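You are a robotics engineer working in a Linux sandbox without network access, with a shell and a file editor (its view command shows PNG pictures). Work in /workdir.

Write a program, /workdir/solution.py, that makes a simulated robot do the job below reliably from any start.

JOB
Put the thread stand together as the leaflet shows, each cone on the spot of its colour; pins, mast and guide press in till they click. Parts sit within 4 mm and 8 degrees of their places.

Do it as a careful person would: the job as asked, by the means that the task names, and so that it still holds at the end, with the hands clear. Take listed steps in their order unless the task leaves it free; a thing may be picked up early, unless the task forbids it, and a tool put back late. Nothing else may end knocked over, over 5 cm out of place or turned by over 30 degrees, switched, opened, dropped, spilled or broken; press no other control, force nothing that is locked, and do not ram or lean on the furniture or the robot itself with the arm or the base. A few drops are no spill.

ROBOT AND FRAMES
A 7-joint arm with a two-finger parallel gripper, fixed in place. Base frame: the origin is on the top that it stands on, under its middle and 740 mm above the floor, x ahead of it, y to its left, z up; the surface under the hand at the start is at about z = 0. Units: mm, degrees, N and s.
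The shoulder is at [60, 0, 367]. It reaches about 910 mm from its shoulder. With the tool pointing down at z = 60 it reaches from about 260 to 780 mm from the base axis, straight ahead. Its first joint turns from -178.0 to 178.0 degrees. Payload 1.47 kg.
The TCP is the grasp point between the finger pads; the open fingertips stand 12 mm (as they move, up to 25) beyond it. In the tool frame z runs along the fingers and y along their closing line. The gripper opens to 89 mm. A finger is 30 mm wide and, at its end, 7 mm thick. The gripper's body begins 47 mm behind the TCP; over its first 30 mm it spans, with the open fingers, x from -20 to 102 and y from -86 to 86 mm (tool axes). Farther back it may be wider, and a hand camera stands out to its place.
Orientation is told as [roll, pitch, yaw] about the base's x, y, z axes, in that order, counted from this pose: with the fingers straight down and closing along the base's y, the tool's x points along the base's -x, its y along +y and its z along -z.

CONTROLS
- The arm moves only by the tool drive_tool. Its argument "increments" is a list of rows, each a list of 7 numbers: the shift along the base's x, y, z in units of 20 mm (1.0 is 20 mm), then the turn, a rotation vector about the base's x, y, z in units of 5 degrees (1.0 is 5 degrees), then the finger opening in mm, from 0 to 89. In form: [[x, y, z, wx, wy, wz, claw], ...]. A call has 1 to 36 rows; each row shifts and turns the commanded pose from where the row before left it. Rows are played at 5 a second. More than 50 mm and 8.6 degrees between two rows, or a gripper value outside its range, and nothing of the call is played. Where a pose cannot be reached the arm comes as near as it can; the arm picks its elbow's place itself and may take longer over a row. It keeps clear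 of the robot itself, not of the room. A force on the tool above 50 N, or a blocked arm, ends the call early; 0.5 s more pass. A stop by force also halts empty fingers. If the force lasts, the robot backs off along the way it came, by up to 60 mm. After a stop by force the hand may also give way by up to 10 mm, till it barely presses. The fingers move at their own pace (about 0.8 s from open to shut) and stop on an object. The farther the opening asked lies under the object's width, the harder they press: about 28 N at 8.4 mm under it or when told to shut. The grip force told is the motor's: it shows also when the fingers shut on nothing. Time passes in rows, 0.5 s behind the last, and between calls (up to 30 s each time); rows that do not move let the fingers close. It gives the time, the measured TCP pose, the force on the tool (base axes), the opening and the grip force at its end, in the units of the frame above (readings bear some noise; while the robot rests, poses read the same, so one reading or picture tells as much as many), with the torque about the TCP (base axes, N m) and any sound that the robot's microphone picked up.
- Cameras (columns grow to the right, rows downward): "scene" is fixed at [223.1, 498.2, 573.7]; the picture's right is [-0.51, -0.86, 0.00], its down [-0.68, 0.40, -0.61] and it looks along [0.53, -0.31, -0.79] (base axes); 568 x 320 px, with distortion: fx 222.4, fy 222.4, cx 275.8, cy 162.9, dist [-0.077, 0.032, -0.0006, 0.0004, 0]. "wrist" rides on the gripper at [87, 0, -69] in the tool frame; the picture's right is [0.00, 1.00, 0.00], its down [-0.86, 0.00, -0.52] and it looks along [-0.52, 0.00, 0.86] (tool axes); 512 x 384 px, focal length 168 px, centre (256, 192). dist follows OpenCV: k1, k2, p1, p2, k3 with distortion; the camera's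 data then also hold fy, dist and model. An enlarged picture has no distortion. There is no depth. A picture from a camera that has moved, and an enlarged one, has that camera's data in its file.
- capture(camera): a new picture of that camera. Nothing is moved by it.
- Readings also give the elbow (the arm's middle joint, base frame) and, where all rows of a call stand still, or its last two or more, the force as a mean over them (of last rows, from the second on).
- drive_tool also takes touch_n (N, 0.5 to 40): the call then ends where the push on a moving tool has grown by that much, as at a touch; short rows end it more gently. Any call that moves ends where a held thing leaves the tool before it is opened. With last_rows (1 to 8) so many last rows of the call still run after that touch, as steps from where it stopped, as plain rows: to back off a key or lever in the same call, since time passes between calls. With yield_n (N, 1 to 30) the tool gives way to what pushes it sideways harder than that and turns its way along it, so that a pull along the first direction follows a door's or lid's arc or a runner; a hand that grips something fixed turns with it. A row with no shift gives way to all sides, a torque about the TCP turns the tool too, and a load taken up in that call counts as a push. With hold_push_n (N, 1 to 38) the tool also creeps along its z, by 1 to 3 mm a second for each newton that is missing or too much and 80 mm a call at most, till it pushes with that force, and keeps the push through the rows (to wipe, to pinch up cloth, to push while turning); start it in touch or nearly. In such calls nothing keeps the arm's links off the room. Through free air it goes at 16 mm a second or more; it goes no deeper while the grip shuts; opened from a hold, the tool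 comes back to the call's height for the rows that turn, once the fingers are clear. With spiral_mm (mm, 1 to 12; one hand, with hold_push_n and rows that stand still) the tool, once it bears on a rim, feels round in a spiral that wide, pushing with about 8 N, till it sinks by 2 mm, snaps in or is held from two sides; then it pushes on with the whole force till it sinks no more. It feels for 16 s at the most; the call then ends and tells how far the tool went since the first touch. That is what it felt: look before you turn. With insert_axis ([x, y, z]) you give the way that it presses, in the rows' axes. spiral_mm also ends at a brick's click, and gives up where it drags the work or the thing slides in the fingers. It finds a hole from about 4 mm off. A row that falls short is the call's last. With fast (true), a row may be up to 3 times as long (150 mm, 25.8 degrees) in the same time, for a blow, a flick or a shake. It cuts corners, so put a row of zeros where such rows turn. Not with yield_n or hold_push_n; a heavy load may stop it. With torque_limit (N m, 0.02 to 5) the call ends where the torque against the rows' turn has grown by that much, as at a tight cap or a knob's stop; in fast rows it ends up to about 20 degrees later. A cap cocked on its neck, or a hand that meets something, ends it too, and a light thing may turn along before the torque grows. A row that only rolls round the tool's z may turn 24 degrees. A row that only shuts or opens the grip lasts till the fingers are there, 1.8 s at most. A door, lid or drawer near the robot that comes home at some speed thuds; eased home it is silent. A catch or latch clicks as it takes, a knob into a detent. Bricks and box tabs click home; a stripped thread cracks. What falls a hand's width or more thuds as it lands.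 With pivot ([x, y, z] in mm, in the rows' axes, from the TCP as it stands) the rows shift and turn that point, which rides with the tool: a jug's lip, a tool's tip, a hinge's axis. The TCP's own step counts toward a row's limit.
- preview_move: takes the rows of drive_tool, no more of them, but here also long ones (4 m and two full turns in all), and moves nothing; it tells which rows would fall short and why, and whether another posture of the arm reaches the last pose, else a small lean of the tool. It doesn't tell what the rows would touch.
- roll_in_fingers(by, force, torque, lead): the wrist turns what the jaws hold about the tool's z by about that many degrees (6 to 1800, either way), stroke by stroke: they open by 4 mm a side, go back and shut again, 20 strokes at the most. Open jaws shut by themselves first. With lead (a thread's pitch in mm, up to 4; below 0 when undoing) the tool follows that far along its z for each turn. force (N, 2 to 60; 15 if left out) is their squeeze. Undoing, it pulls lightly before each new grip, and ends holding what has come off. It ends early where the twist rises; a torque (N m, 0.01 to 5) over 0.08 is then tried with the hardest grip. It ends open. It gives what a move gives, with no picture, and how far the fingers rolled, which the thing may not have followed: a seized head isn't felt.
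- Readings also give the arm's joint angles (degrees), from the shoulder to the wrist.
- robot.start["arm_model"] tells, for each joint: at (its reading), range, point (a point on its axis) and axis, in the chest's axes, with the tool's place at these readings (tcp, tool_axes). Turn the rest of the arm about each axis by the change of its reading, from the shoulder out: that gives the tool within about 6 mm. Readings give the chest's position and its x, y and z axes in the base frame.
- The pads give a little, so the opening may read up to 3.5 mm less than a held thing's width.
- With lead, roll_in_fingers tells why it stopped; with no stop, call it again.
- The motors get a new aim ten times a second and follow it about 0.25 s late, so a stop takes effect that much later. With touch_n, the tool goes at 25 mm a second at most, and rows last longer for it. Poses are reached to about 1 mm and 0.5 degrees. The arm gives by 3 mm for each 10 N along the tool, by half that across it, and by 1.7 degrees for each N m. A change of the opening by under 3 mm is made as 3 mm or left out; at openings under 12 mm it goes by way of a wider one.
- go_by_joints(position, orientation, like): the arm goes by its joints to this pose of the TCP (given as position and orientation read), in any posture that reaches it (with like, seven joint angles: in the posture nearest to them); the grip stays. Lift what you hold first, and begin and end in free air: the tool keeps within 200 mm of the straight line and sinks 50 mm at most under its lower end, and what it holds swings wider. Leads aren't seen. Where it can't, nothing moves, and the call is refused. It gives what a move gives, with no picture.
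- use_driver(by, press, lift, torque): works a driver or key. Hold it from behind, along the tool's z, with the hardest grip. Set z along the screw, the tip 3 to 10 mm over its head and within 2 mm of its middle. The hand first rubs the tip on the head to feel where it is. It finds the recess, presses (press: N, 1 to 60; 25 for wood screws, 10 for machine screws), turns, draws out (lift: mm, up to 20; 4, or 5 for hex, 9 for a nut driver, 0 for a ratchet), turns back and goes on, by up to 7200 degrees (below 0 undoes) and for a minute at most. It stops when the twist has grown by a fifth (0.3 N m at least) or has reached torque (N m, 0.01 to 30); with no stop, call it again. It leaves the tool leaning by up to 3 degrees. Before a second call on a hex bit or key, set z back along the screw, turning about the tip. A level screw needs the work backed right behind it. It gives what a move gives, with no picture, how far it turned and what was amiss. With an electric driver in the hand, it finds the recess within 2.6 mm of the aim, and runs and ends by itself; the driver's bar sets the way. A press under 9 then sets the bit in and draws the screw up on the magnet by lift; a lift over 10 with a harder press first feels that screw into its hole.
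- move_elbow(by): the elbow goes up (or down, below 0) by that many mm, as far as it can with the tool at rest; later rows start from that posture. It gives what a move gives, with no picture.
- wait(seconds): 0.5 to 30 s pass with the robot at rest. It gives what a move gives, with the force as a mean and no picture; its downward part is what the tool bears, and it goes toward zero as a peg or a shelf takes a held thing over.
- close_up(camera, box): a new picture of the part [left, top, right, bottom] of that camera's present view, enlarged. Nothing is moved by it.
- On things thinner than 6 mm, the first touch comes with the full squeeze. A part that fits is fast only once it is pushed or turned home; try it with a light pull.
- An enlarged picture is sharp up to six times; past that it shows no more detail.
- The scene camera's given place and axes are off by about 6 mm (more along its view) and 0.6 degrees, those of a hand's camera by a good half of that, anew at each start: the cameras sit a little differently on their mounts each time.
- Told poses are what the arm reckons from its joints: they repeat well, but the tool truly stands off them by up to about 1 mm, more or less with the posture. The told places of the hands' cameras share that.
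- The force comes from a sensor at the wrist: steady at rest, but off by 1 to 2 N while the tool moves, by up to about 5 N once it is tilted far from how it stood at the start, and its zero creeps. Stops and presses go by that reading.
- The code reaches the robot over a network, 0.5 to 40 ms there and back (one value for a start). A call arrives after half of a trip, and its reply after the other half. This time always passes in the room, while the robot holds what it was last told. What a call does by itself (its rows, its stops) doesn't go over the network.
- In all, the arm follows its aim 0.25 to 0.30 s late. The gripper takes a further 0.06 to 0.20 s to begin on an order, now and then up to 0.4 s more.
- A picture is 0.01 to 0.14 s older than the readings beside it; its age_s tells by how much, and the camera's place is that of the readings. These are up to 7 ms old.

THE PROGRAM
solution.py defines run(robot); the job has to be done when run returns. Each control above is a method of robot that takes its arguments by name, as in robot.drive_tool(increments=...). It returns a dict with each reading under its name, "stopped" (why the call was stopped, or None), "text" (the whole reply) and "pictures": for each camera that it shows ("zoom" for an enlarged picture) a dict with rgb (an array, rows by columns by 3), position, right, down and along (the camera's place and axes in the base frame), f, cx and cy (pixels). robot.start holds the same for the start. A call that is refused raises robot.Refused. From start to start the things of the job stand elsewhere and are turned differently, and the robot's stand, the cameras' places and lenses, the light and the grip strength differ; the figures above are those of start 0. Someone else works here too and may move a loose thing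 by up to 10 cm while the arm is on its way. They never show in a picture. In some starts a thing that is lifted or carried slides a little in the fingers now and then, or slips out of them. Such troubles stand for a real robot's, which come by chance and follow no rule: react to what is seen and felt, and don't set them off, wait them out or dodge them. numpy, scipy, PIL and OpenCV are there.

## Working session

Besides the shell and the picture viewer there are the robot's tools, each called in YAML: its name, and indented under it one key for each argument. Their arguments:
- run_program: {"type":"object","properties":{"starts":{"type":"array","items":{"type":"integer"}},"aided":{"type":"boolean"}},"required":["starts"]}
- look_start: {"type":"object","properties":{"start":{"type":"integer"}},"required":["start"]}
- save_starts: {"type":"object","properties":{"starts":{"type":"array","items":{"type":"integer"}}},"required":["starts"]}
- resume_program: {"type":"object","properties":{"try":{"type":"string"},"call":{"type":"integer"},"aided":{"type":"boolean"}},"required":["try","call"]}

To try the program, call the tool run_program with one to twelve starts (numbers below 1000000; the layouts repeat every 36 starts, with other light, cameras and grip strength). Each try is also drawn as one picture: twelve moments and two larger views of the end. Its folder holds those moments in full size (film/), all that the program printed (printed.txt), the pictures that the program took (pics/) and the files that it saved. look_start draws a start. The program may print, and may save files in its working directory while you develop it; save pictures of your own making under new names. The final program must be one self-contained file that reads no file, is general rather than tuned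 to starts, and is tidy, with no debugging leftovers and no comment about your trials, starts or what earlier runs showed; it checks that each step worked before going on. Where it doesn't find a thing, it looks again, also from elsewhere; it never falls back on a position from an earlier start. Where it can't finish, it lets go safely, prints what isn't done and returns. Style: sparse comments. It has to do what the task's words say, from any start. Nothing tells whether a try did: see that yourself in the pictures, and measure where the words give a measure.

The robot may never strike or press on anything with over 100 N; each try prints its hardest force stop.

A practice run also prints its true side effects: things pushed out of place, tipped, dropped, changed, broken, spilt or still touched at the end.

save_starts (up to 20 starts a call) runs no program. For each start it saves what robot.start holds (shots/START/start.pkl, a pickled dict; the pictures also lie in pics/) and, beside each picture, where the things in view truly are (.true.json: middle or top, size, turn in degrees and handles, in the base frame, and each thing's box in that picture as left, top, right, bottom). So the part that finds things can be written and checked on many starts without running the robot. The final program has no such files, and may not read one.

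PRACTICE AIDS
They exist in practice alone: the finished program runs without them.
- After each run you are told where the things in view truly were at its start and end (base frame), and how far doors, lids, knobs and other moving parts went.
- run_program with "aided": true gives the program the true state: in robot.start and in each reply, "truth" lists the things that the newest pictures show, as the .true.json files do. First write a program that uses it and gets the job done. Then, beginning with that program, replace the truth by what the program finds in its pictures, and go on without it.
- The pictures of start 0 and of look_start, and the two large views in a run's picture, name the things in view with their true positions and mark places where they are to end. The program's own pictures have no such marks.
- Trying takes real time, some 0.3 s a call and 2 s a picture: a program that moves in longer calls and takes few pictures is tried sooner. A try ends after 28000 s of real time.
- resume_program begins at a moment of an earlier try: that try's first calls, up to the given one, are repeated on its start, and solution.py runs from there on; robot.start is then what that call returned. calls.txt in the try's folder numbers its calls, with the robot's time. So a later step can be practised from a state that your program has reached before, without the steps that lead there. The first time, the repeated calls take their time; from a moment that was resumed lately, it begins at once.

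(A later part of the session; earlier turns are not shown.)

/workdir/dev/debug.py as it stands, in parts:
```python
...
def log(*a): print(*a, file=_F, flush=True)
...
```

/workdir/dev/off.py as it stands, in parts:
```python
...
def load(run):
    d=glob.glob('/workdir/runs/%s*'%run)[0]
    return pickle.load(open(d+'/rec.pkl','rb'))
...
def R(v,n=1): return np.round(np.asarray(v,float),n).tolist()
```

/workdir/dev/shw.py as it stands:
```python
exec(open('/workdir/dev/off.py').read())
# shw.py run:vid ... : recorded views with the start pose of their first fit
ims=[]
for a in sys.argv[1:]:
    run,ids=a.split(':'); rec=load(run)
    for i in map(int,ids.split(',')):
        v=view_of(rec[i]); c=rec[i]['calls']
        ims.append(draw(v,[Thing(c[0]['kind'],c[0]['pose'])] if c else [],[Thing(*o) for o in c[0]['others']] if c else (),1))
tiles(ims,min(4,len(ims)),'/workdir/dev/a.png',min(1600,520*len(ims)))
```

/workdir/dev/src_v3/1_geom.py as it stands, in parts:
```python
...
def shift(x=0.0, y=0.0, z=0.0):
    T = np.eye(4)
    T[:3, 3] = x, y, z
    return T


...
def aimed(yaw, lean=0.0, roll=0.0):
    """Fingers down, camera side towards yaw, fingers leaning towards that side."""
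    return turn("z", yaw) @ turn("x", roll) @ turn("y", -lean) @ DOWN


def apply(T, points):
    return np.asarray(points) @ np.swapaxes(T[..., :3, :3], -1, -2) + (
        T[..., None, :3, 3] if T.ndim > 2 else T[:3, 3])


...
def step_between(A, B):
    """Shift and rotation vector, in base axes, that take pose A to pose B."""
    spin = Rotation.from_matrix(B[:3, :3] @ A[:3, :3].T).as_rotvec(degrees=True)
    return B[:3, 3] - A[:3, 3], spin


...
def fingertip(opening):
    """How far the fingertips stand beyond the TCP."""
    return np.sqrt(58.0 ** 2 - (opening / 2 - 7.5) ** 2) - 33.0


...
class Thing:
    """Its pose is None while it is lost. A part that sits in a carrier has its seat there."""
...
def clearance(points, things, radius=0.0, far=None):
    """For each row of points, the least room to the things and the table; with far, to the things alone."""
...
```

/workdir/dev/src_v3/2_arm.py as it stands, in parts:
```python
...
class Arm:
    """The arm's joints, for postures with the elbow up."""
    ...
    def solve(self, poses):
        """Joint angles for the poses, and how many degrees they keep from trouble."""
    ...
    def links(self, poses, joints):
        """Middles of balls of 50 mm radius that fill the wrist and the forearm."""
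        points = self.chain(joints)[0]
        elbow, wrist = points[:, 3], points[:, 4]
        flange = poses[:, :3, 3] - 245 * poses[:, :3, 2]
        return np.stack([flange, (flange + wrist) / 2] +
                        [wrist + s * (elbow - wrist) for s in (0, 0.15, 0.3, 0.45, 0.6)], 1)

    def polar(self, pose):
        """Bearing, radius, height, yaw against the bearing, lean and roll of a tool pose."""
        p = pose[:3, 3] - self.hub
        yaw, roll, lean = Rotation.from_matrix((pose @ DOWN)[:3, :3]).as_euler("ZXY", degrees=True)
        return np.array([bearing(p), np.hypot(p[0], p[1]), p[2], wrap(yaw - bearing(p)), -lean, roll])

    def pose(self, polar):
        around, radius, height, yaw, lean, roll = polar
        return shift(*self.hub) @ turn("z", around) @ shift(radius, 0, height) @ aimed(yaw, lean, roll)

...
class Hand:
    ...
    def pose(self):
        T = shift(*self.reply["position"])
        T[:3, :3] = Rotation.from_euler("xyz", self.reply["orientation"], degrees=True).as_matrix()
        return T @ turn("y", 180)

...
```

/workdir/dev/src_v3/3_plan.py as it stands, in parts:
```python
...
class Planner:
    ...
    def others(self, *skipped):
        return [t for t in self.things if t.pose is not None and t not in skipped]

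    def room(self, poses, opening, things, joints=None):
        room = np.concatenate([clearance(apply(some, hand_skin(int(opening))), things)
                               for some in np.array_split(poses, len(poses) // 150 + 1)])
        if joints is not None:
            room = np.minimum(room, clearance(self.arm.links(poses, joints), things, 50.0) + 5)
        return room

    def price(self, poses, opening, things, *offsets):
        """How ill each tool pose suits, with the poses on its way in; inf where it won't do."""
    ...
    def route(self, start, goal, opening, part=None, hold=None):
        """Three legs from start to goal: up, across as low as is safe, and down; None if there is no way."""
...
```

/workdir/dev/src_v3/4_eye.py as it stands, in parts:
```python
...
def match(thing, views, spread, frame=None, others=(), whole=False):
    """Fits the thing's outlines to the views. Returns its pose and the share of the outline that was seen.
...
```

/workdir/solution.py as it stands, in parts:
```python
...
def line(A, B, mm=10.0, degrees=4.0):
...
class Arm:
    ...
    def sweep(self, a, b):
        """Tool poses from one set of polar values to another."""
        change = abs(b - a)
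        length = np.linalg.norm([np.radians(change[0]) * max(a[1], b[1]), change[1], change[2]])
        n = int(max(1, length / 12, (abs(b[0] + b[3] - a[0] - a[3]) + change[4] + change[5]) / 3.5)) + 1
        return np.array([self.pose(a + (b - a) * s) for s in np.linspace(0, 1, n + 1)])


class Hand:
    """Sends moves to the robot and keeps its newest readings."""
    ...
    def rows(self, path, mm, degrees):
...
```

```bash
cd /workdir; export OMP_NUM_THREADS=1 OPENBLAS_NUM_THREADS=1; sed -n '151,243p' runs/019_start1/log.txt | cut -c1-135 | awk 'NR<=34 || NR>=72 || NR%4==0'; python3 dev/shw.py 019_start1:59,60,63,65
```

```text
< plan 60 0 80 23.4 True
   #157 drive 20 [497.9, -237.8, 91.6] F [0.3, 0.0, 0.2] w 20.5 0.1 
 aud v58 n1 base seen 0.98 at [513.4, -8.3, 21.2] tilt 0 moved [-0.5, 0.0, -0.0] [0.0, 0.0, 0.2] err [0.4, 0.7, 10.2] tilt 0 dyaw 0.2
 aud v58 n1 red seen 0.70 at [330.9, -157.4, 50.0] tilt 0 moved [0.6, 1.1, 0.0] [0.0, 0.0, -0.0] err [-0.1, 0.6, 0.0] tilt 0 dyaw 
 fit v59 n1 pin seen 0.50 at [470.9, -222.1, 6.9] tilt 92 moved [1.2, -0.4, 0.0] [-0.0, 0.0, -0.3] err [2.9, -0.1, 0.9] tilt 91 dyaw 
   #162 drive 7 [492.2, -234.5, 60.7] F [-0.1, -0.2, 0.0] w 20.5 0.1 
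 aud v60 n1 pin seen 0.60 at [473.1, -223.3, 6.9] tilt 92 moved [2.1, -1.2, 0.0] [-0.0, -0.0, 0.0] err [5.1, -1.3, 0.9] tilt 91 dyaw 
   #165 drive 7 [488.3, -231.7, 28.8] F [-0.2, -0.2, 0.0] w 20.5 0.2 
   #166 drive 2 [488.4, -231.7, 28.8] F [-0.2, -0.2, 0.0] w 9.9 27.9 
   #167 drive 4 [488.2, -231.6, 49.6] F [-0.3, -0.2, -0.6] w 9.9 27.4 
   #169 drive 5 [487.6, -231.9, 215.0] F [-0.2, -0.2, -0.5] w 9.9 27.6 
   #170 drive 24 [503.5, 31.0, 215.3] F [-0.1, -0.1, -0.3] w 9.9 28.3 
 aud v61 n1 holder seen 0.89 at [254.2, 91.2, 22.5] tilt 0 moved [-0.3, 1.3, 0.0] [0.0, 0.0, -0.0] err [0.2, 0.2, -0.5] tilt 0 dyaw 
   #173 drive 3 [502.9, 32.4, 125.3] F [0.1, -0.2, 0.0] w 9.9 27.6 
> put call 173
 fit v62 n1 base seen 1.00 at [513.4, -8.2, 21.2] tilt 0 moved [-0.6, 0.1, -0.0] [0.0, 0.0, 0.1] err [0.4, 0.8, 10.2] tilt 0 dyaw 0.2
 fit v63 n1 pin seen 0.40 at [491.8, 53.0, 105.8] tilt 1 moved [-0.8, 1.4, -2.7] [1.3, 0.6, -0.0] err [0.8, 0.0, 1.8] tilt 1 dyaw 
 fit v63 n1 pin seen 0.39 at [491.7, 53.3, 100.9] tilt 1 moved [-0.6, 1.2, 7.3] [0.7, 0.3, -0.0] err [0.7, 0.3, -3.1] tilt 1 dyaw 
 fit v63 n1 pin seen 0.48 at [493.7, 49.6, 73.9] tilt 4 moved [3.0, -5.9, -4.6] [-3.4, -1.8, 0.0] err [2.7, -3.4, -30.1] tilt 1 dyaw 
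   #178 drive 8 [501.9, 31.5, 96.6] F [-0.1, -0.4, -0.1] w 9.9 27.9 
 fit v64 n1 base seen 0.95 at [513.4, -8.0, 21.2] tilt 0 moved [0.0, 0.1, 0.0] [0.0, 0.0, -0.0] err [0.4, 1.0, 10.2] tilt 0 dyaw 0.1
 fit v65 n1 pin seen 0.43 at [491.5, 51.7, 77.3] tilt 0 moved [-0.9, 1.7, -2.3] [1.5, 0.8, 0.0] err [0.5, -0.3, 1.3] tilt 1 dyaw 
 fit v65 n1 pin seen 0.58 at [492.5, 49.8, 71.4] tilt 4 moved [1.6, -3.1, 7.0] [-2.4, -1.2, -0.0] err [1.5, -2.2, -4.6] tilt 1 dyaw 
 fit v65 n1 pin seen 0.35 at [492.3, 50.4, 47.0] tilt 2 moved [0.1, -0.2, -2.5] [-0.0, -0.0, 0.0] err [1.3, -1.6, -29.0] tilt 1 dyaw 
   #183 drive 2 [501.6, 32.7, 97.1] F [-0.3, -0.3, -0.3] w 9.9 28.1 
   #184 drive [0.4, -1.2, -0.8] [502.0, 30.4, 97.0] F [-0.3, -0.4, -0.3] w 9.9 27.8 
   #185 drive [-0.1, 1.2, -0.7] [502.7, 31.3, 96.0] F [0.0, -0.4, -0.4] w 9.9 27.9 
   #186 drive [-0.8, 0.3, 0.3] [501.7, 32.3, 97.0] F [-0.1, -0.4, -0.2] w 9.9 27.9 
> lower pin 8.7 call 186
> push 11.671739044445577 9 call 186
   #188 drive [0.0, 0.0, -1.4] [501.8, 31.9, 94.4] F [-0.1, -0.3, -0.2] w 9.9 28.4 
   #189 drive [0.1, 0.2, -1.4] [501.6, 32.1, 93.2] F [-0.2, -0.3, -0.4] w 9.9 28.0 
   #190 drive [0.2, 0.1, -1.4] [501.7, 32.3, 92.0] F [-0.3, -0.3, -0.4] w 9.9 27.8 
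   #191 drive [0.1, -0.1, -1.4] [501.7, 32.1, 90.6] F [0.0, -0.3, -0.2] w 9.9 28.5 
   #193 drive [0.2, 0.4, -1.4] [502.3, 33.0, 88.3] F [0.0, -0.3, -0.3] w 9.9 28.0 
   #197 drive [0.7, -0.5, -0.4] [502.6, 31.8, 87.7] F [-0.6, -0.8, 8.7] w 9.9 27.6 
< push 9.299999999999997
   #204 drive [0.4, -0.8, -0.4] [502.8, 30.8, 87.5] F [0.1, -0.4, 6.9] w 9.9 27.3 
   #208 drive [-0.2, -0.9, -0.4] [503.1, 29.3, 87.4] F [1.5, 0.1, 10.1] w 9.9 28.4 
   #212 drive [0.2, -0.9, -0.4] [504.8, 25.8, 86.6] F [1.1, -1.0, 12.6] w 9.9 27.8 
   #216 drive [0.2, -0.9, -0.4] [506.4, 21.1, 85.2] F [1.4, -2.4, 14.2] w 9.9 27.9 
   #220 drive [0.4, -0.8, -0.4] [508.1, 17.3, 83.6] F [1.9, -3.4, 14.0] w 9.9 28.0 
   #224 drive [0.3, -0.9, -0.4] [509.7, 13.7, 82.2] F [2.2, -4.7, 14.2] w 9.9 28.4 
   #228 drive [0.4, -0.8, -0.4] [510.3, 10.4, 80.5] F [2.5, -4.5, 13.7] w 9.9 28.3 
   #229 drive [0.3, -0.8, -0.4] [510.7, 9.5, 80.1] F [2.7, -4.4, 13.4] w 9.9 27.7 
   #230 drive [0.4, -0.8, -0.4] [511.4, 8.5, 79.5] F [2.7, -4.5, 12.9] w 9.9 28.0 
   #231 drive [0.4, -0.8, -0.4] [512.0, 7.3, 78.9] F [2.6, -4.6, 12.9] w 9.9 28.2 
   #232 drive [0.3, -0.8, -0.4] [512.0, 6.8, 78.6] F [2.3, -4.0, 11.4] w 9.9 27.7 
   #233 drive [0.3, -0.8, -0.4] [512.1, 5.8, 78.2] F [2.6, -4.1, 11.2] w 9.9 27.9 
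   #234 drive [0.4, -0.8, -0.4] [512.5, 5.0, 77.6] F [2.6, -4.0, 11.1] w 9.9 27.3 
   #235 drive [0.4, -0.8, -0.4] [513.3, 4.3, 77.1] F [2.2, -5.1, 11.3] w 9.9 28.1 
   #236 drive [0.3, -0.9, -0.4] [513.3, 3.3, 76.5] F [2.5, -4.9, 10.8] w 9.9 27.9 
   #237 drive [0.3, -0.8, -0.4] [513.7, 2.1, 75.7] F [2.7, -5.0, 10.3] w 9.9 27.7 
   #238 drive [0.3, -0.8, -0.4] [514.6, 1.4, 74.9] F [2.3, -5.0, 10.7] w 9.9 28.6 
   #239 drive [0.3, -0.9, -0.4] [514.2, 1.1, 74.9] F [3.7, -3.8, 9.5] w 9.9 27.7 
   #240 drive [0.5, -0.7, -0.4] [514.7, 0.3, 74.2] F [2.2, -4.5, 9.0] w 9.9 28.0 
   #241 drive [2.9, -1.8, 4.0] [514.9, 0.3, 74.3] F [1.5, -1.1, 2.7] w 9.9 27.8 
< push 13.599999999999994
< lower True
< put True
> release call 241
   #242 drive 2 [514.3, 0.8, 73.4] F [0.1, -0.6, 0.4] w 23.9 0.1 
   #243 drive 14 [542.3, -54.9, 81.8] F [-0.2, -0.2, 0.1] w 23.9 0.1 
> press pin call 243
!  press NoWay there is no free way
```

View /workdir/dev/a.png

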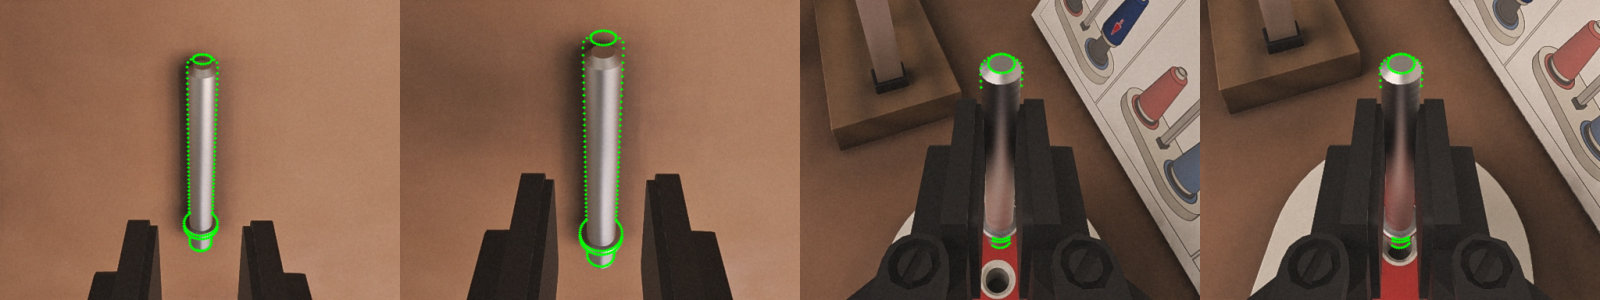

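```bash
cd /workdir; export OMP_NUM_THREADS=1 OPENBLAS_NUM_THREADS=1
cat > /tmp/q.py <<'E'
exec(open('/workdir/dev/off.py').read())
rec=load('019_start1'); r=rec[65]; arm=Arm(pickle.load(open('/workdir/shots/1/start.pkl','rb')))
things=[Thing(k,p) for k,p in r['things']]; base=things[1]; pin=things[7]; pin.pose=base.pose@shift(64,0,8.7)
for t in things[7:10]: t.carrier=base
P=Planner(arm,things); start=r['tool'].copy(); start[:3,3]=(542.3,-54.9,81.8)
top=apply(pin.pose,(0,0,95)); angles=np.array(list(product(range(0,360,10),(0,-6,6,-12))))
poses=np.array([shift(*top)@aimed(*a)@shift(z=-fingertip(0)) for a in angles])
costs=P.price(poses,0,P.others(pin),shift(z=40)@poses)+abs(angles[:,1])/2
costs+=[np.linalg.norm(step_between(start,p)[1])/150 for p in poses]
print('start',R(arm.polar(start)),R(arm.solve(start[None])[0]),arm.solve(start[None])[1],P.room(start[None],24,things))
for i in np.argsort(costs)[:5]:
    g=shift(z=40)@poses[i]; legs=P.route(start,g,24); print(R(arm.polar(g)),None if legs is None else [R(arm.polar(l[-1])) for l in legs])
E
python3 /tmp/q.py; grep -n -A3 '^> press pin' runs/019_start1/log.txt | head -5; grep -n 'previ' runs/019_start1/calls.txt | sed -n 8,14p | cut -c1-120; sed -n 243,247p runs/019_start1/calls.txt | cut -c1-150
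```

```text
start [-6.5, 485.3, 81.8, 123.9, 78.4, -0.1] [[-26.7, 85.6, 0.0, 41.4, 42.0, 120.9, -147.0]] [28.01307599] [30.025024]
[6.9, 434.4, 168.2, 73.1, -0.0, 0.0] [[-6.5, 485.3, 168.2, 123.9, 78.4, -0.1], [6.9, 434.4, 168.2, 73.1, -0.0, 0.0], [6.9, 434.4, 168.2, 73.1, -0.0, 0.0]]
[6.9, 434.4, 168.2, 63.1, -0.0, 0.0] [[-6.5, 485.3, 168.2, 123.9, 78.4, -0.1], [6.9, 434.4, 168.2, 63.1, -0.0, 0.0], [6.9, 434.4, 168.2, 63.1, -0.0, 0.0]]
[6.9, 434.4, 168.2, 83.1, -0.0, 0.0] [[-6.5, 485.3, 168.2, 123.9, 78.4, -0.1], [6.9, 434.4, 168.2, 83.1, -0.0, 0.0], [6.9, 434.4, 168.2, 83.1, -0.0, 0.0]]
[6.9, 434.4, 168.2, 53.1, -0.0, 0.0] [[-6.5, 485.3, 168.2, 123.9, 78.4, -0.1], [6.9, 434.4, 168.2, 53.1, -0.0, 0.0], [6.9, 434.4, 168.2, 53.1, -0.0, 0.0]]
[6.9, 434.4, 168.2, 93.1, -0.0, 0.0] [[-6.5, 485.3, 168.2, 123.9, 78.4, -0.1], [6.9, 434.4, 168.2, 93.1, -0.0, 0.0], [6.9, 434.4, 168.2, 93.1, -0.0, 0.0]]
242:> press pin call 243
243-!  press NoWay there is no free way
244-!  install NoWay there is no free way
245-> install pin call 243
246:> press pin call 243
59:59 36.8 s preview_move
66:66 39.7 s preview_move
74:74 58.5 s preview_move
80:80 68.8 s preview_move
84:84 74.1 s preview_move
90:90 87.5 s preview_move
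91:91 87.6 s preview_move
243 257.4 s drive_tool
244 273.6 s drive_tool
245 279.0 s preview_move
246 279.8 s preview_move
247 280.4 s preview_move
```

```bash
cd /workdir; cat dev/src/*.py > solution.py; cat >> solution.py <<'E'

def run(robot):
    hand = Hand(robot); hand.opening = 24.0; r = robot.start
    print(r['position'], r['orientation'], r['joint angles'], r['elbow'])
    arm = Arm.__new__(Arm); arm.hub = np.array([60., 0, 0])
    a = arm.polar(hand.pose); top = a.copy(); top[2] = 168; b = np.array([6.9, 434.4, 168.2, 73.1, 0, 0])
    for name, path in (('route', np.concatenate([arm.sweep(a, top), arm.sweep(top, b)])), ('up', line(hand.pose, shift(z=320) @ hand.pose))):
        print(name, robot.preview_move(increments=hand.rows(path, 60, 15))['text'][:420])
E
```

```text
(no output)
```

resume_program:
  try: "019_start1"
  call: 244

```text
start 1: the program ran to its end; ended at 274 s after 2 calls; force stops 0; side effects: none; picture: runs/020_start1/film.png
truly, at the start (base frame, mm): thread stand base middle [513.0, -9.0, 11.0], turned -70.0 degrees; cone holder middle [254.0, 91.0, 23.0], turned 111.0 degrees; red thread cone middle [331.0, -158.0, 50.0], turned 37.0 degrees; cone holder middle [182.0, 298.0, 23.0], turned -1.0 degrees; blue thread cone middle [774.0, -109.0, 50.0], turned 56.0 degrees; spool pin middle [283.0, 201.0, 57.0], turned -40.0 degrees; spool pin middle [329.0, 162.0, 57.0], turned -40.0 degrees; stand mast middle [375.0, 124.0, 111.0], turned -40.0 degrees; thread guide middle [665.0, -242.0, 11.0], turned 117.0 degrees
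truly, at the end (base frame, mm): thread stand base middle [513.0, -9.0, 11.0], turned -70.0 degrees; cone holder middle [254.0, 91.0, 23.0], turned 111.0 degrees; red thread cone middle [331.0, -158.0, 50.0], turned 37.0 degrees; cone holder middle [182.0, 298.0, 23.0], turned -1.0 degrees; blue thread cone middle [774.0, -109.0, 50.0], turned 56.0 degrees; spool pin middle [512.0, 8.0, 27.0], turned -153.0 degrees; spool pin middle [329.0, 162.0, 57.0], turned -40.0 degrees; stand mast middle [375.0, 124.0, 111.0], turned -40.0 degrees; leaflet middle [634.0, 171.0, 133.0], turned -45.0 degrees; parts board middle [329.0, 162.0, 11.0], turned -40.0 degrees
[542.2, -55.0, 81.5] [0.6, 82.9, -62.1] [-38.8, 107.2, 75.7, 21.6, -19.8, 126.3, -123.0] [307.1, -132.8, 268.0]
route every row is in reach
up every row is in reach
```

```bash
cd /workdir; export OMP_NUM_THREADS=1 OPENBLAS_NUM_THREADS=1; sed -i 's/start\[:3,3\]=(542.3,-54.9,81.8)/start[:3,:3]=Rotation.from_euler("xyz",[0.6,82.9,-62.1],degrees=True).as_matrix()@turn("y",180)[:3,:3]; start[:3,3]=(542.3,-54.9,81.8)/' /tmp/q.py; cat >> /tmp/q.py <<'E'
j=arm.solve(start[None])[0]; L=arm.links(start[None],j); print(R(L[0],0)); print([(t.kind,R(clearance(L,[t],50.)[0])) for t in things]); print(R(arm.range))
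real=np.array([[-38.8,107.2,75.7,21.6,-19.8,126.3,-123.0]]); print(R(arm.links(start[None],real)[0],0))
E
python3 /tmp/q.py | cut -c1-420
```

```text
start [-6.5, 485.3, 81.8, 123.8, 82.9, -0.1] [[-27.9, 100.1, 0.0, 18.4, 48.6, 131.1, -138.4]] [-99.] [26.260773]
[6.9, 434.4, 168.2, 73.1, -0.0, 0.0] None
[6.9, 434.4, 168.2, 63.1, -0.0, 0.0] None
[6.9, 434.4, 168.2, 83.1, -0.0, 0.0] None
[6.9, 434.4, 168.2, 53.1, -0.0, 0.0] None
[6.9, 434.4, 168.2, 43.1, -0.0, 0.0] None
[[654.0, -271.0, 112.0], [630.0, -280.0, 141.0], [606.0, -289.0, 169.0], [561.0, -265.0, 183.0], [516.0, -242.0, 197.0], [471.0, -218.0, 212.0], [426.0, -194.0, 226.0]]
[('stand', 60.0), ('base', 60.0), ('leaflet', 60.0), ('wall', 60.0), ('red', 60.0), ('blue', 60.0), ('board', 60.0), ('pin', 60.0), ('pin', 60.0), ('mast', 60.0), ('holder', 60.0), ('holder', 60.0), ('guide', 60.0)]
[[-175.0, 175.0], [-116.0, 118.0], [-175.0, 175.0], [-3.0, 181.0], [-175.0, 175.0], [-95.0, 178.0], [-175.0, 175.0]]
[[654.0, -271.0, 112.0], [624.0, -284.0, 132.0], [595.0, -298.0, 153.0], [552.0, -273.0, 170.0], [509.0, -248.0, 187.0], [466.0, -224.0, 205.0], [422.0, -199.0, 222.0]]
```

```bash
cd /workdir; python3 - <<'E'
import glob,re,os,json,collections,numpy as np
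S=collections.defaultdict(list); P=collections.defaultdict(list)
for d in sorted(glob.glob('runs/01[4-9]*')):
    if not os.path.exists(d+'/log.txt'): continue
    ctx=None; xs=None
    for l in open(d+'/log.txt'):
        m=re.match(r'> (\w+) ?(\S*) ?(\S*)',l)
        if m:
            if m[1] in('take','put','inspect','identify','press'): ctx=m[1]; kind=m[2] if m[1]!='put' else kind
            if m[1]=='push': xs=[]; lim=m[3]
        m=re.match(r'   #\d+ drive \[.*?\] (\[.*?\])',l)
        if m and xs is not None: xs.append(json.loads(m[1]))
        if l.startswith('< push') and xs:
            a=np.array(xs); P[kind,lim].append(np.linalg.norm(a[:,:2]-a[0,:2],axis=1).max()); xs=None
        m=re.match(r' (fit|aud) v\d+ n1 (\w+) seen ([\d.]+) at .* tilt (\d+) moved .* err (\[.*?\])',l)
        if m and ctx in('take','inspect') and m[2]==kind:
            e=np.linalg.norm(json.loads(m[5])); S[kind,ctx,'up' if int(m[4])<20 else 'lying','there' if e<8 else 'gone'].append(float(m[3]))
for k,v in sorted(S.items()): print(*k,len(v),sorted(v)[:4] if k[3]=='there' else sorted(v)[-5:])
for k,v in sorted(P.items()): print(k,len(v),np.round(sorted(v)[-4:],1))
E
```

```text
blue inspect up there 22 [0.93, 0.93, 0.93, 0.94]
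blue take up gone 3 [0.0, 0.03, 0.05]
blue take up there 72 [0.65, 0.73, 0.77, 0.8]
guide inspect up there 23 [0.69, 0.7, 0.7, 0.71]
guide take lying there 6 [0.48, 0.56, 0.6, 0.67]
guide take up there 105 [0.54, 0.64, 0.67, 0.69]
holder inspect up there 48 [0.71, 0.72, 0.77, 0.77]
holder take lying there 12 [0.52, 0.55, 0.55, 0.55]
holder take up gone 4 [0.0, 0.0, 0.02, 0.04]
holder take up there 214 [0.35, 0.4, 0.57, 0.62]
mast inspect up gone 2 [0.66, 0.77]
mast inspect up there 22 [0.57, 0.65, 0.65, 0.66]
mast take lying gone 2 [0.67, 0.81]
mast take lying there 25 [0.29, 0.31, 0.35, 0.43]
mast take up there 60 [0.0, 0.2, 0.31, 0.33]
pin inspect up there 52 [0.38, 0.42, 0.43, 0.45]
pin take lying there 12 [0.49, 0.5, 0.53, 0.58]
pin take up there 110 [0.5, 0.57, 0.6, 0.6]
red inspect up there 27 [0.83, 0.85, 0.86, 0.88]
red take lying gone 4 [0.33, 0.34, 0.35, 0.44]
red take lying there 10 [0.45, 0.48, 0.52, 0.56]
red take up there 90 [0.48, 0.5, 0.63, 0.68]
('blue', '12') 1 [0.9]
('blue', '5') 19 [1.2 1.3 1.3 1.4]
('blue', '9') 19 [1.3 1.4 1.4 1.7]
('guide', '25') 20 [0.9 0.9 1.  1. ]
('guide', '48') 4 [0.9 1.1 1.1 1.2]
('guide', '9') 20 [1.7 1.7 1.9 2.2]
('holder', '12') 47 [4.3 4.3 5.6 8.5]
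('holder', '25') 1 [0.8]
('holder', '5') 82 [1.2 1.3 1.5 2.1]
('holder', '9') 83 [1.6 1.6 1.6 1.9]
('mast', '25') 20 [2.3 2.4 2.6 7.2]
('mast', '48') 2 [1.7 1.8]
('mast', '9') 98 [2.4 2.5 2.5 2.6]
('pin', '25') 45 [ 1.8  2.5  3.1 33.7]
('pin', '48') 4 [0.8 2.  2.3 3.2]
('pin', '9') 47 [1.5 1.6 1.7 2.1]
('red', '12') 2 [1.  1.4]
('red', '5') 24 [1.1 1.1 1.2 1.3]
('red', '9') 24 [1.3 1.3 1.4 1.9]
```

```bash
cd /workdir; for s in 1 2 5 12; do echo "=== $s"; grep -E '^(> (take|set_down|put|press|shove|inspect)|! +(take|install|inspect|press)|< (plan|put|lower F))|thud|left the' runs/019_start$s/log.txt | sed -E 's/ call [0-9]+//; s/^> //; s/ None//; s/< plan ([0-9.]+) [0-9]+ (-?[0-9]+).*/[\1,\2]/; s/   #.*(thud|left the).*/THUD/; s/!  ([a-z]+) ([A-Za-z]+).*/!\2/; s/< //' | uniq | tr '\n' ' ' | sed -E 's/(press pin !NoWay )+/press pin !NoWay /; s/(take guide shove guide !Lost )+/SHOVES /' | cut -c1-1500; echo; done; grep -E '(fit|aud) v[0-9]+ n1 red.*tilt (9|8|10)[0-9] moved' runs/019_start*/log.txt | cut -c10-175
```

```text
=== 1
take pin [60,90] set_down take pin [60,80] put put True press pin !NoWay take mast [130,-80] set_down take mast shove mast !Lost take mast [105,90] put put False put put False set_down !Setback take mast [105,90] put put False put put False set_down !Setback take mast [105,90] put put False put put False set_down !Setback take mast [105,90] put put False put put False set_down !Setback take mast [105,90] put put False put put False set_down !Setback take mast [105,90] put put False put put False set_down !Setback take mast [105,90] THUD !Lost take mast [80,50] put put False put put False set_down !Setback take mast [130,-50] put lower False put True inspect mast take holder [27,-50] set_down take holder [27,-50] set_down !Setback take holder [29.0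,-30] !Lost take holder [29.0,-30] put lower False put False put lower False put False set_down !Setback take holder [29.0,-30] put lower False put False put lower False put False set_down !Setback take holder [29.0,-30] put lower False put False put lower False put False set_down !Setback take holder [29.0,-30] put put True inspect holder take red [68,-30] set_down take red [68,-30] put put True inspect red !Lost take red [68,-10] put put True inspect red SHOVES 

=== 2
take pin [75,90] set_down take pin shove pin !Lost take pin [60,90] put put True inspect pin take mast [105,80] set_down take mast [130,-90] put put True inspect mast take holder [27,70] set_down take holder [27,80] set_down !Setback take holder [29.0,-30] !Lost take holder [29.0,-30] put put True inspect holder take red [68,-40] set_down take red [52,50] set_down !Setback take red [68,-10] put put True inspect red take guide [17.4,70] set_down take guide [17.4,70] set_down !Setback take guide [12,0] put put True inspect guide 

=== 5
take pin [60,90] set_down take pin [60,70] put lower False put True inspect pin take mast [105,70] !Lost take mast [105,70] !Lost take holder [27,-50] set_down take holder [27,-50] set_down !Setback take holder [29.0,-30] put put True inspect holder take red [68,-30] set_down take red [68,-30] put put True inspect red SHOVES 

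=== 12
take pin [60,90] set_down take pin shove pin !Lost take pin [60,80] put put True inspect pin take mast [155,-90] !Lost take mast [155,-90] !Lost take holder [27,-50] !Lost take holder [27,-50] set_down take holder [27,70] set_down !Setback take holder [29.0,-30] put put True inspect holder take red [68,-40] set_down THUD take red [68,-40] put put True inspect red take guide [17.4,70] set_down take guide [17.4,70] set_down !Setback take guide [12,0] put put True press guide !Lost 

start1/log.txt: aud v586 n1 red seen 0.52 at [379.4, -190.1, 26.8] tilt 101 moved [0.3, -0.2, 0.0] [-0.0, 0.0, -0.8] err [0.4, -0.1, 3.8] tilt 96 dyaw 
start1/log.txt: fit v587 n1 red seen 0.35 at [378.6, -198.0, 26.8] tilt 101 moved [0.2, -8.1, 0.0] [-0.0, -0.0, -1.7] err [-0.4, -8.0, 3.8] tilt 96 dyaw 
start1/log.txt: aud v588 n1 red seen 0.44 at [378.1, -198.3, 26.8] tilt 101 moved [-0.4, -0.3, 0.0] [0.0, 0.0, -0.1] err [-0.9, -8.3, 3.8] tilt 96 dyaw 
start1/log.txt: fit v589 n1 red seen 0.34 at [378.3, -198.4, 26.8] tilt 101 moved [-0.3, -0.4, 0.0] [0.0, 0.0, 0.0] err [-0.7, -8.4, 3.8] tilt 96 dyaw 
start1/log.txt: aud v590 n1 red seen 0.33 at [378.2, -197.8, 26.8] tilt 101 moved [-0.3, 0.6, 0.0] [-0.0, 0.0, 0.3] err [-0.8, -7.8, 3.8] tilt 96 dyaw 
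start12/log.txt: aud v255 n1 red seen 0.56 at [530.8, -170.4, 27.0] tilt 101 moved [-1.3, 0.3, 0.0] [0.0, 0.0, 0.7] err [-0.2, -0.4, 4.0] tilt 96 dyaw 
start12/log.txt: fit v256 n1 red seen 0.45 at [531.1, -169.5, 27.0] tilt 101 moved [-2.0, 1.1, 0.0] [0.0, 0.0, 1.8] err [0.1, 0.5, 4.0] tilt 96 dyaw 
start12/log.txt: aud v257 n1 red seen 0.48 at [531.0, -169.8, 27.0] tilt 101 moved [0.3, -0.2, 0.0] [-0.0, 0.0, -0.4] err [0.0, 0.2, 4.0] tilt 96 dyaw 
start2/log.txt: aud v191 n1 red seen 0.90 at [530.6, -70.4, 24.3] tilt 97 moved [-0.3, -0.9, 0.0] [0.0, 0.0, 0.2] err [0.6, -0.4, 2.3] tilt 96 dyaw 
start2/log.txt: fit v192 n1 red seen 0.67 at [530.8, -70.6, 24.3] tilt 97 moved [0.0, -1.1, 0.0] [0.0, -0.0, 0.0] err [0.8, -0.6, 2.3] tilt 96 dyaw 
start2/log.txt: aud v193 n1 red seen 0.57 at [530.8, -71.7, 24.3] tilt 97 moved [-0.7, -1.5, 0.0] [-0.0, 0.0, 0.9] err [0.8, -1.7, 2.3] tilt 96 dyaw 
start5/log.txt: aud v222 n1 red seen 0.81 at [259.7, -190.4, 23.6] tilt 96 moved [0.1, 0.3, 0.0] [-0.0, -0.0, -0.0] err [-0.3, -0.4, 0.6] tilt 96 dyaw 
start5/log.txt: fit v223 n1 red seen 0.82 at [260.0, -190.5, 23.6] tilt 96 moved [0.4, 0.2, 0.0] [-0.0, 0.0, -0.0] err [0.0, -0.5, 0.6] tilt 96 dyaw 
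start5/log.txt: aud v224 n1 red seen 0.69 at [259.8, -190.6, 23.6] tilt 96 moved [-0.2, -0.2, 0.0] [0.0, -0.0, -0.0] err [-0.2, -0.6, 0.6] tilt 96 dyaw 
```

```bash
cd /workdir; for s in 1 2 12; do grep -B7 -m1 '^!  take Lost holder' runs/019_start$s/log.txt | cut -c1-165; echo; done; grep -B12 -m1 '^!  inspect Lost red' runs/019_start1/log.txt | cut -c1-165 | tail -8
```

```text
   #1239 drive 8 [493.0, -187.9, 379.9] F [-0.3, -0.1, 0.1] w 60.0 0.0 
 aud v356 n1 red seen 0.79 at [330.4, -158.2, 50.0] tilt 0 moved [0.1, 0.3, 0.0] [0.0, 0.0, 0.0] err [-0.6, -0.2, 0.0] tilt 0 dyaw 
 aud v356 n1 holder seen 1.00 at [468.6, -221.2, 22.5] tilt 0 moved [-0.2, -0.2, 0.0] [0.0, 0.0, -0.0] err [0.6, -0.2, -0.5] tilt 0 dyaw 
   #1242 drive 8 [493.1, -187.6, 99.7] F [0.3, -0.3, 0.2] w 60.0 0.1 
 fit v357 n1 holder seen 0.97 at [468.2, -221.3, 22.5] tilt 0 moved [-0.6, -0.3, 0.0] [0.0, 0.0, 0.0] err [0.2, -0.3, -0.5] tilt 0 dyaw 
   #1245 drive 7 [482.6, -201.5, 71.3] F [0.2, -0.3, 0.4] w 60.0 0.0 
 fit v358 n1 holder seen 0.00 at [468.2, -221.3, 22.5] tilt 0 moved [0.0, 0.0, 0.0] [0.0, 0.0, 0.0] err [22.2, -82.3, -0.5] tilt 0 dyaw 
!  take Lost holder

 aud v148 n1 base seen 0.99 at [361.4, -44.9, 21.2] tilt 0 moved [0.7, -0.6, 0.0] [0.0, 0.0, -0.1] err [1.4, 0.1, 10.2] tilt 0 dyaw 0.5
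 aud v148 n1 red seen 0.91 at [555.3, -187.2, 50.0] tilt 0 moved [0.4, 0.8, 0.0] [0.0, 0.0, -0.0] err [1.3, -0.2, 0.0] tilt 0 dyaw 
 aud v148 n1 blue seen 0.92 at [570.4, -307.7, 50.0] tilt 0 moved [0.8, 0.5, 0.0] [0.0, 0.0, 0.0] err [1.4, -0.7, 0.0] tilt 0 dyaw 
 aud v148 n1 holder seen 1.00 at [531.7, -77.8, 22.5] tilt 0 moved [0.4, -0.6, 0.0] [0.0, 0.0, 0.0] err [0.7, 0.2, -0.5] tilt 0 dyaw 
 aud v148 n1 guide seen 0.70 at [435.0, -223.9, 11.0] tilt 0 moved [0.3, 0.4, 0.0] [0.0, 0.0, 0.0] err [-0.0, -0.9, 0.0] tilt 0 dyaw -0.3
   #499 drive 8 [572.4, -73.5, 100.0] F [-0.2, 0.3, -1.4] w 59.6 0.0 
 fit v149 n1 holder seen 0.04 at [533.4, -84.3, 22.5] tilt 0 moved [2.0, -7.1, 0.0] [0.0, 0.0, 0.0] err [68.4, 13.7, -0.5] tilt 0 dyaw 
!  take Lost holder

> plan holder call 490
< plan 27 200 -50 16.6 False
   #493 drive 9 [255.8, 7.9, 279.3] F [-0.4, 0.8, 0.8] w 59.7 0.0 
   #494 go_by 0 [255.7, 8.0, 279.0] F [-0.6, 0.6, 0.9] w 59.7 0.0 
 aud v177 n1 holder seen 1.00 at [263.8, 70.6, 22.5] tilt 0 moved [-0.3, 1.3, 0.0] [0.0, 0.0, 0.0] err [-0.2, -0.4, -0.5] tilt 0 dyaw 
   #497 drive 6 [256.2, 7.2, 79.3] F [-0.6, 0.6, 0.9] w 59.7 0.1 
 fit v178 n1 holder seen 0.02 at [262.7, 69.4, 22.5] tilt 0 moved [-1.4, -0.0, 0.0] [0.0, 0.0, 0.0] err [45.7, -75.6, -0.5] tilt 0 dyaw 
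!  take Lost holder

< put True
> release call 3104
   #3105 drive 2 [490.9, 58.1, 115.1] F [-0.5, -0.3, -0.2] w 58.5 0.1 
   #3106 drive 17 [480.6, 87.0, 172.4] F [0.0, -0.1, -0.3] w 58.5 0.1 
> inspect red call 3106
 fit v596 n1 base seen 0.89 at [514.4, -8.0, 21.2] tilt 0 moved [0.1, 0.0, 0.0] [0.0, 0.0, 0.0] err [1.4, 1.0, 10.2] tilt 0 dyaw 0.0
 fit v597 n1 red seen 0.85 at [496.0, 47.2, 76.3] tilt 1 moved [3.4, -4.2, 0.5] [0.8, 0.3, -0.0] err [0.0, 2.2, 0.3] tilt 0 dyaw 
!  inspect Lost red
```

```bash
cd /workdir && wc -l dev/src/* && cat dev/build.sh
```

```text
  311 dev/src/1_geom.py
  177 dev/src/2_arm.py
  249 dev/src/3_plan.py
  263 dev/src/4_eye.py
  165 dev/src/5_find.py
  545 dev/src/6_job.py
 1710 total
#!/bin/bash
cd /workdir; cat dev/src/*.py > solution.py
[ -n "$1" ] && cat dev/debug.py >> solution.py
[ -n "$1" ] && [ "$1" != debug ] && cat dev/$1.py >> solution.py
python3 -c "import ast;ast.parse(open('solution.py').read())"; wc -l solution.py
```

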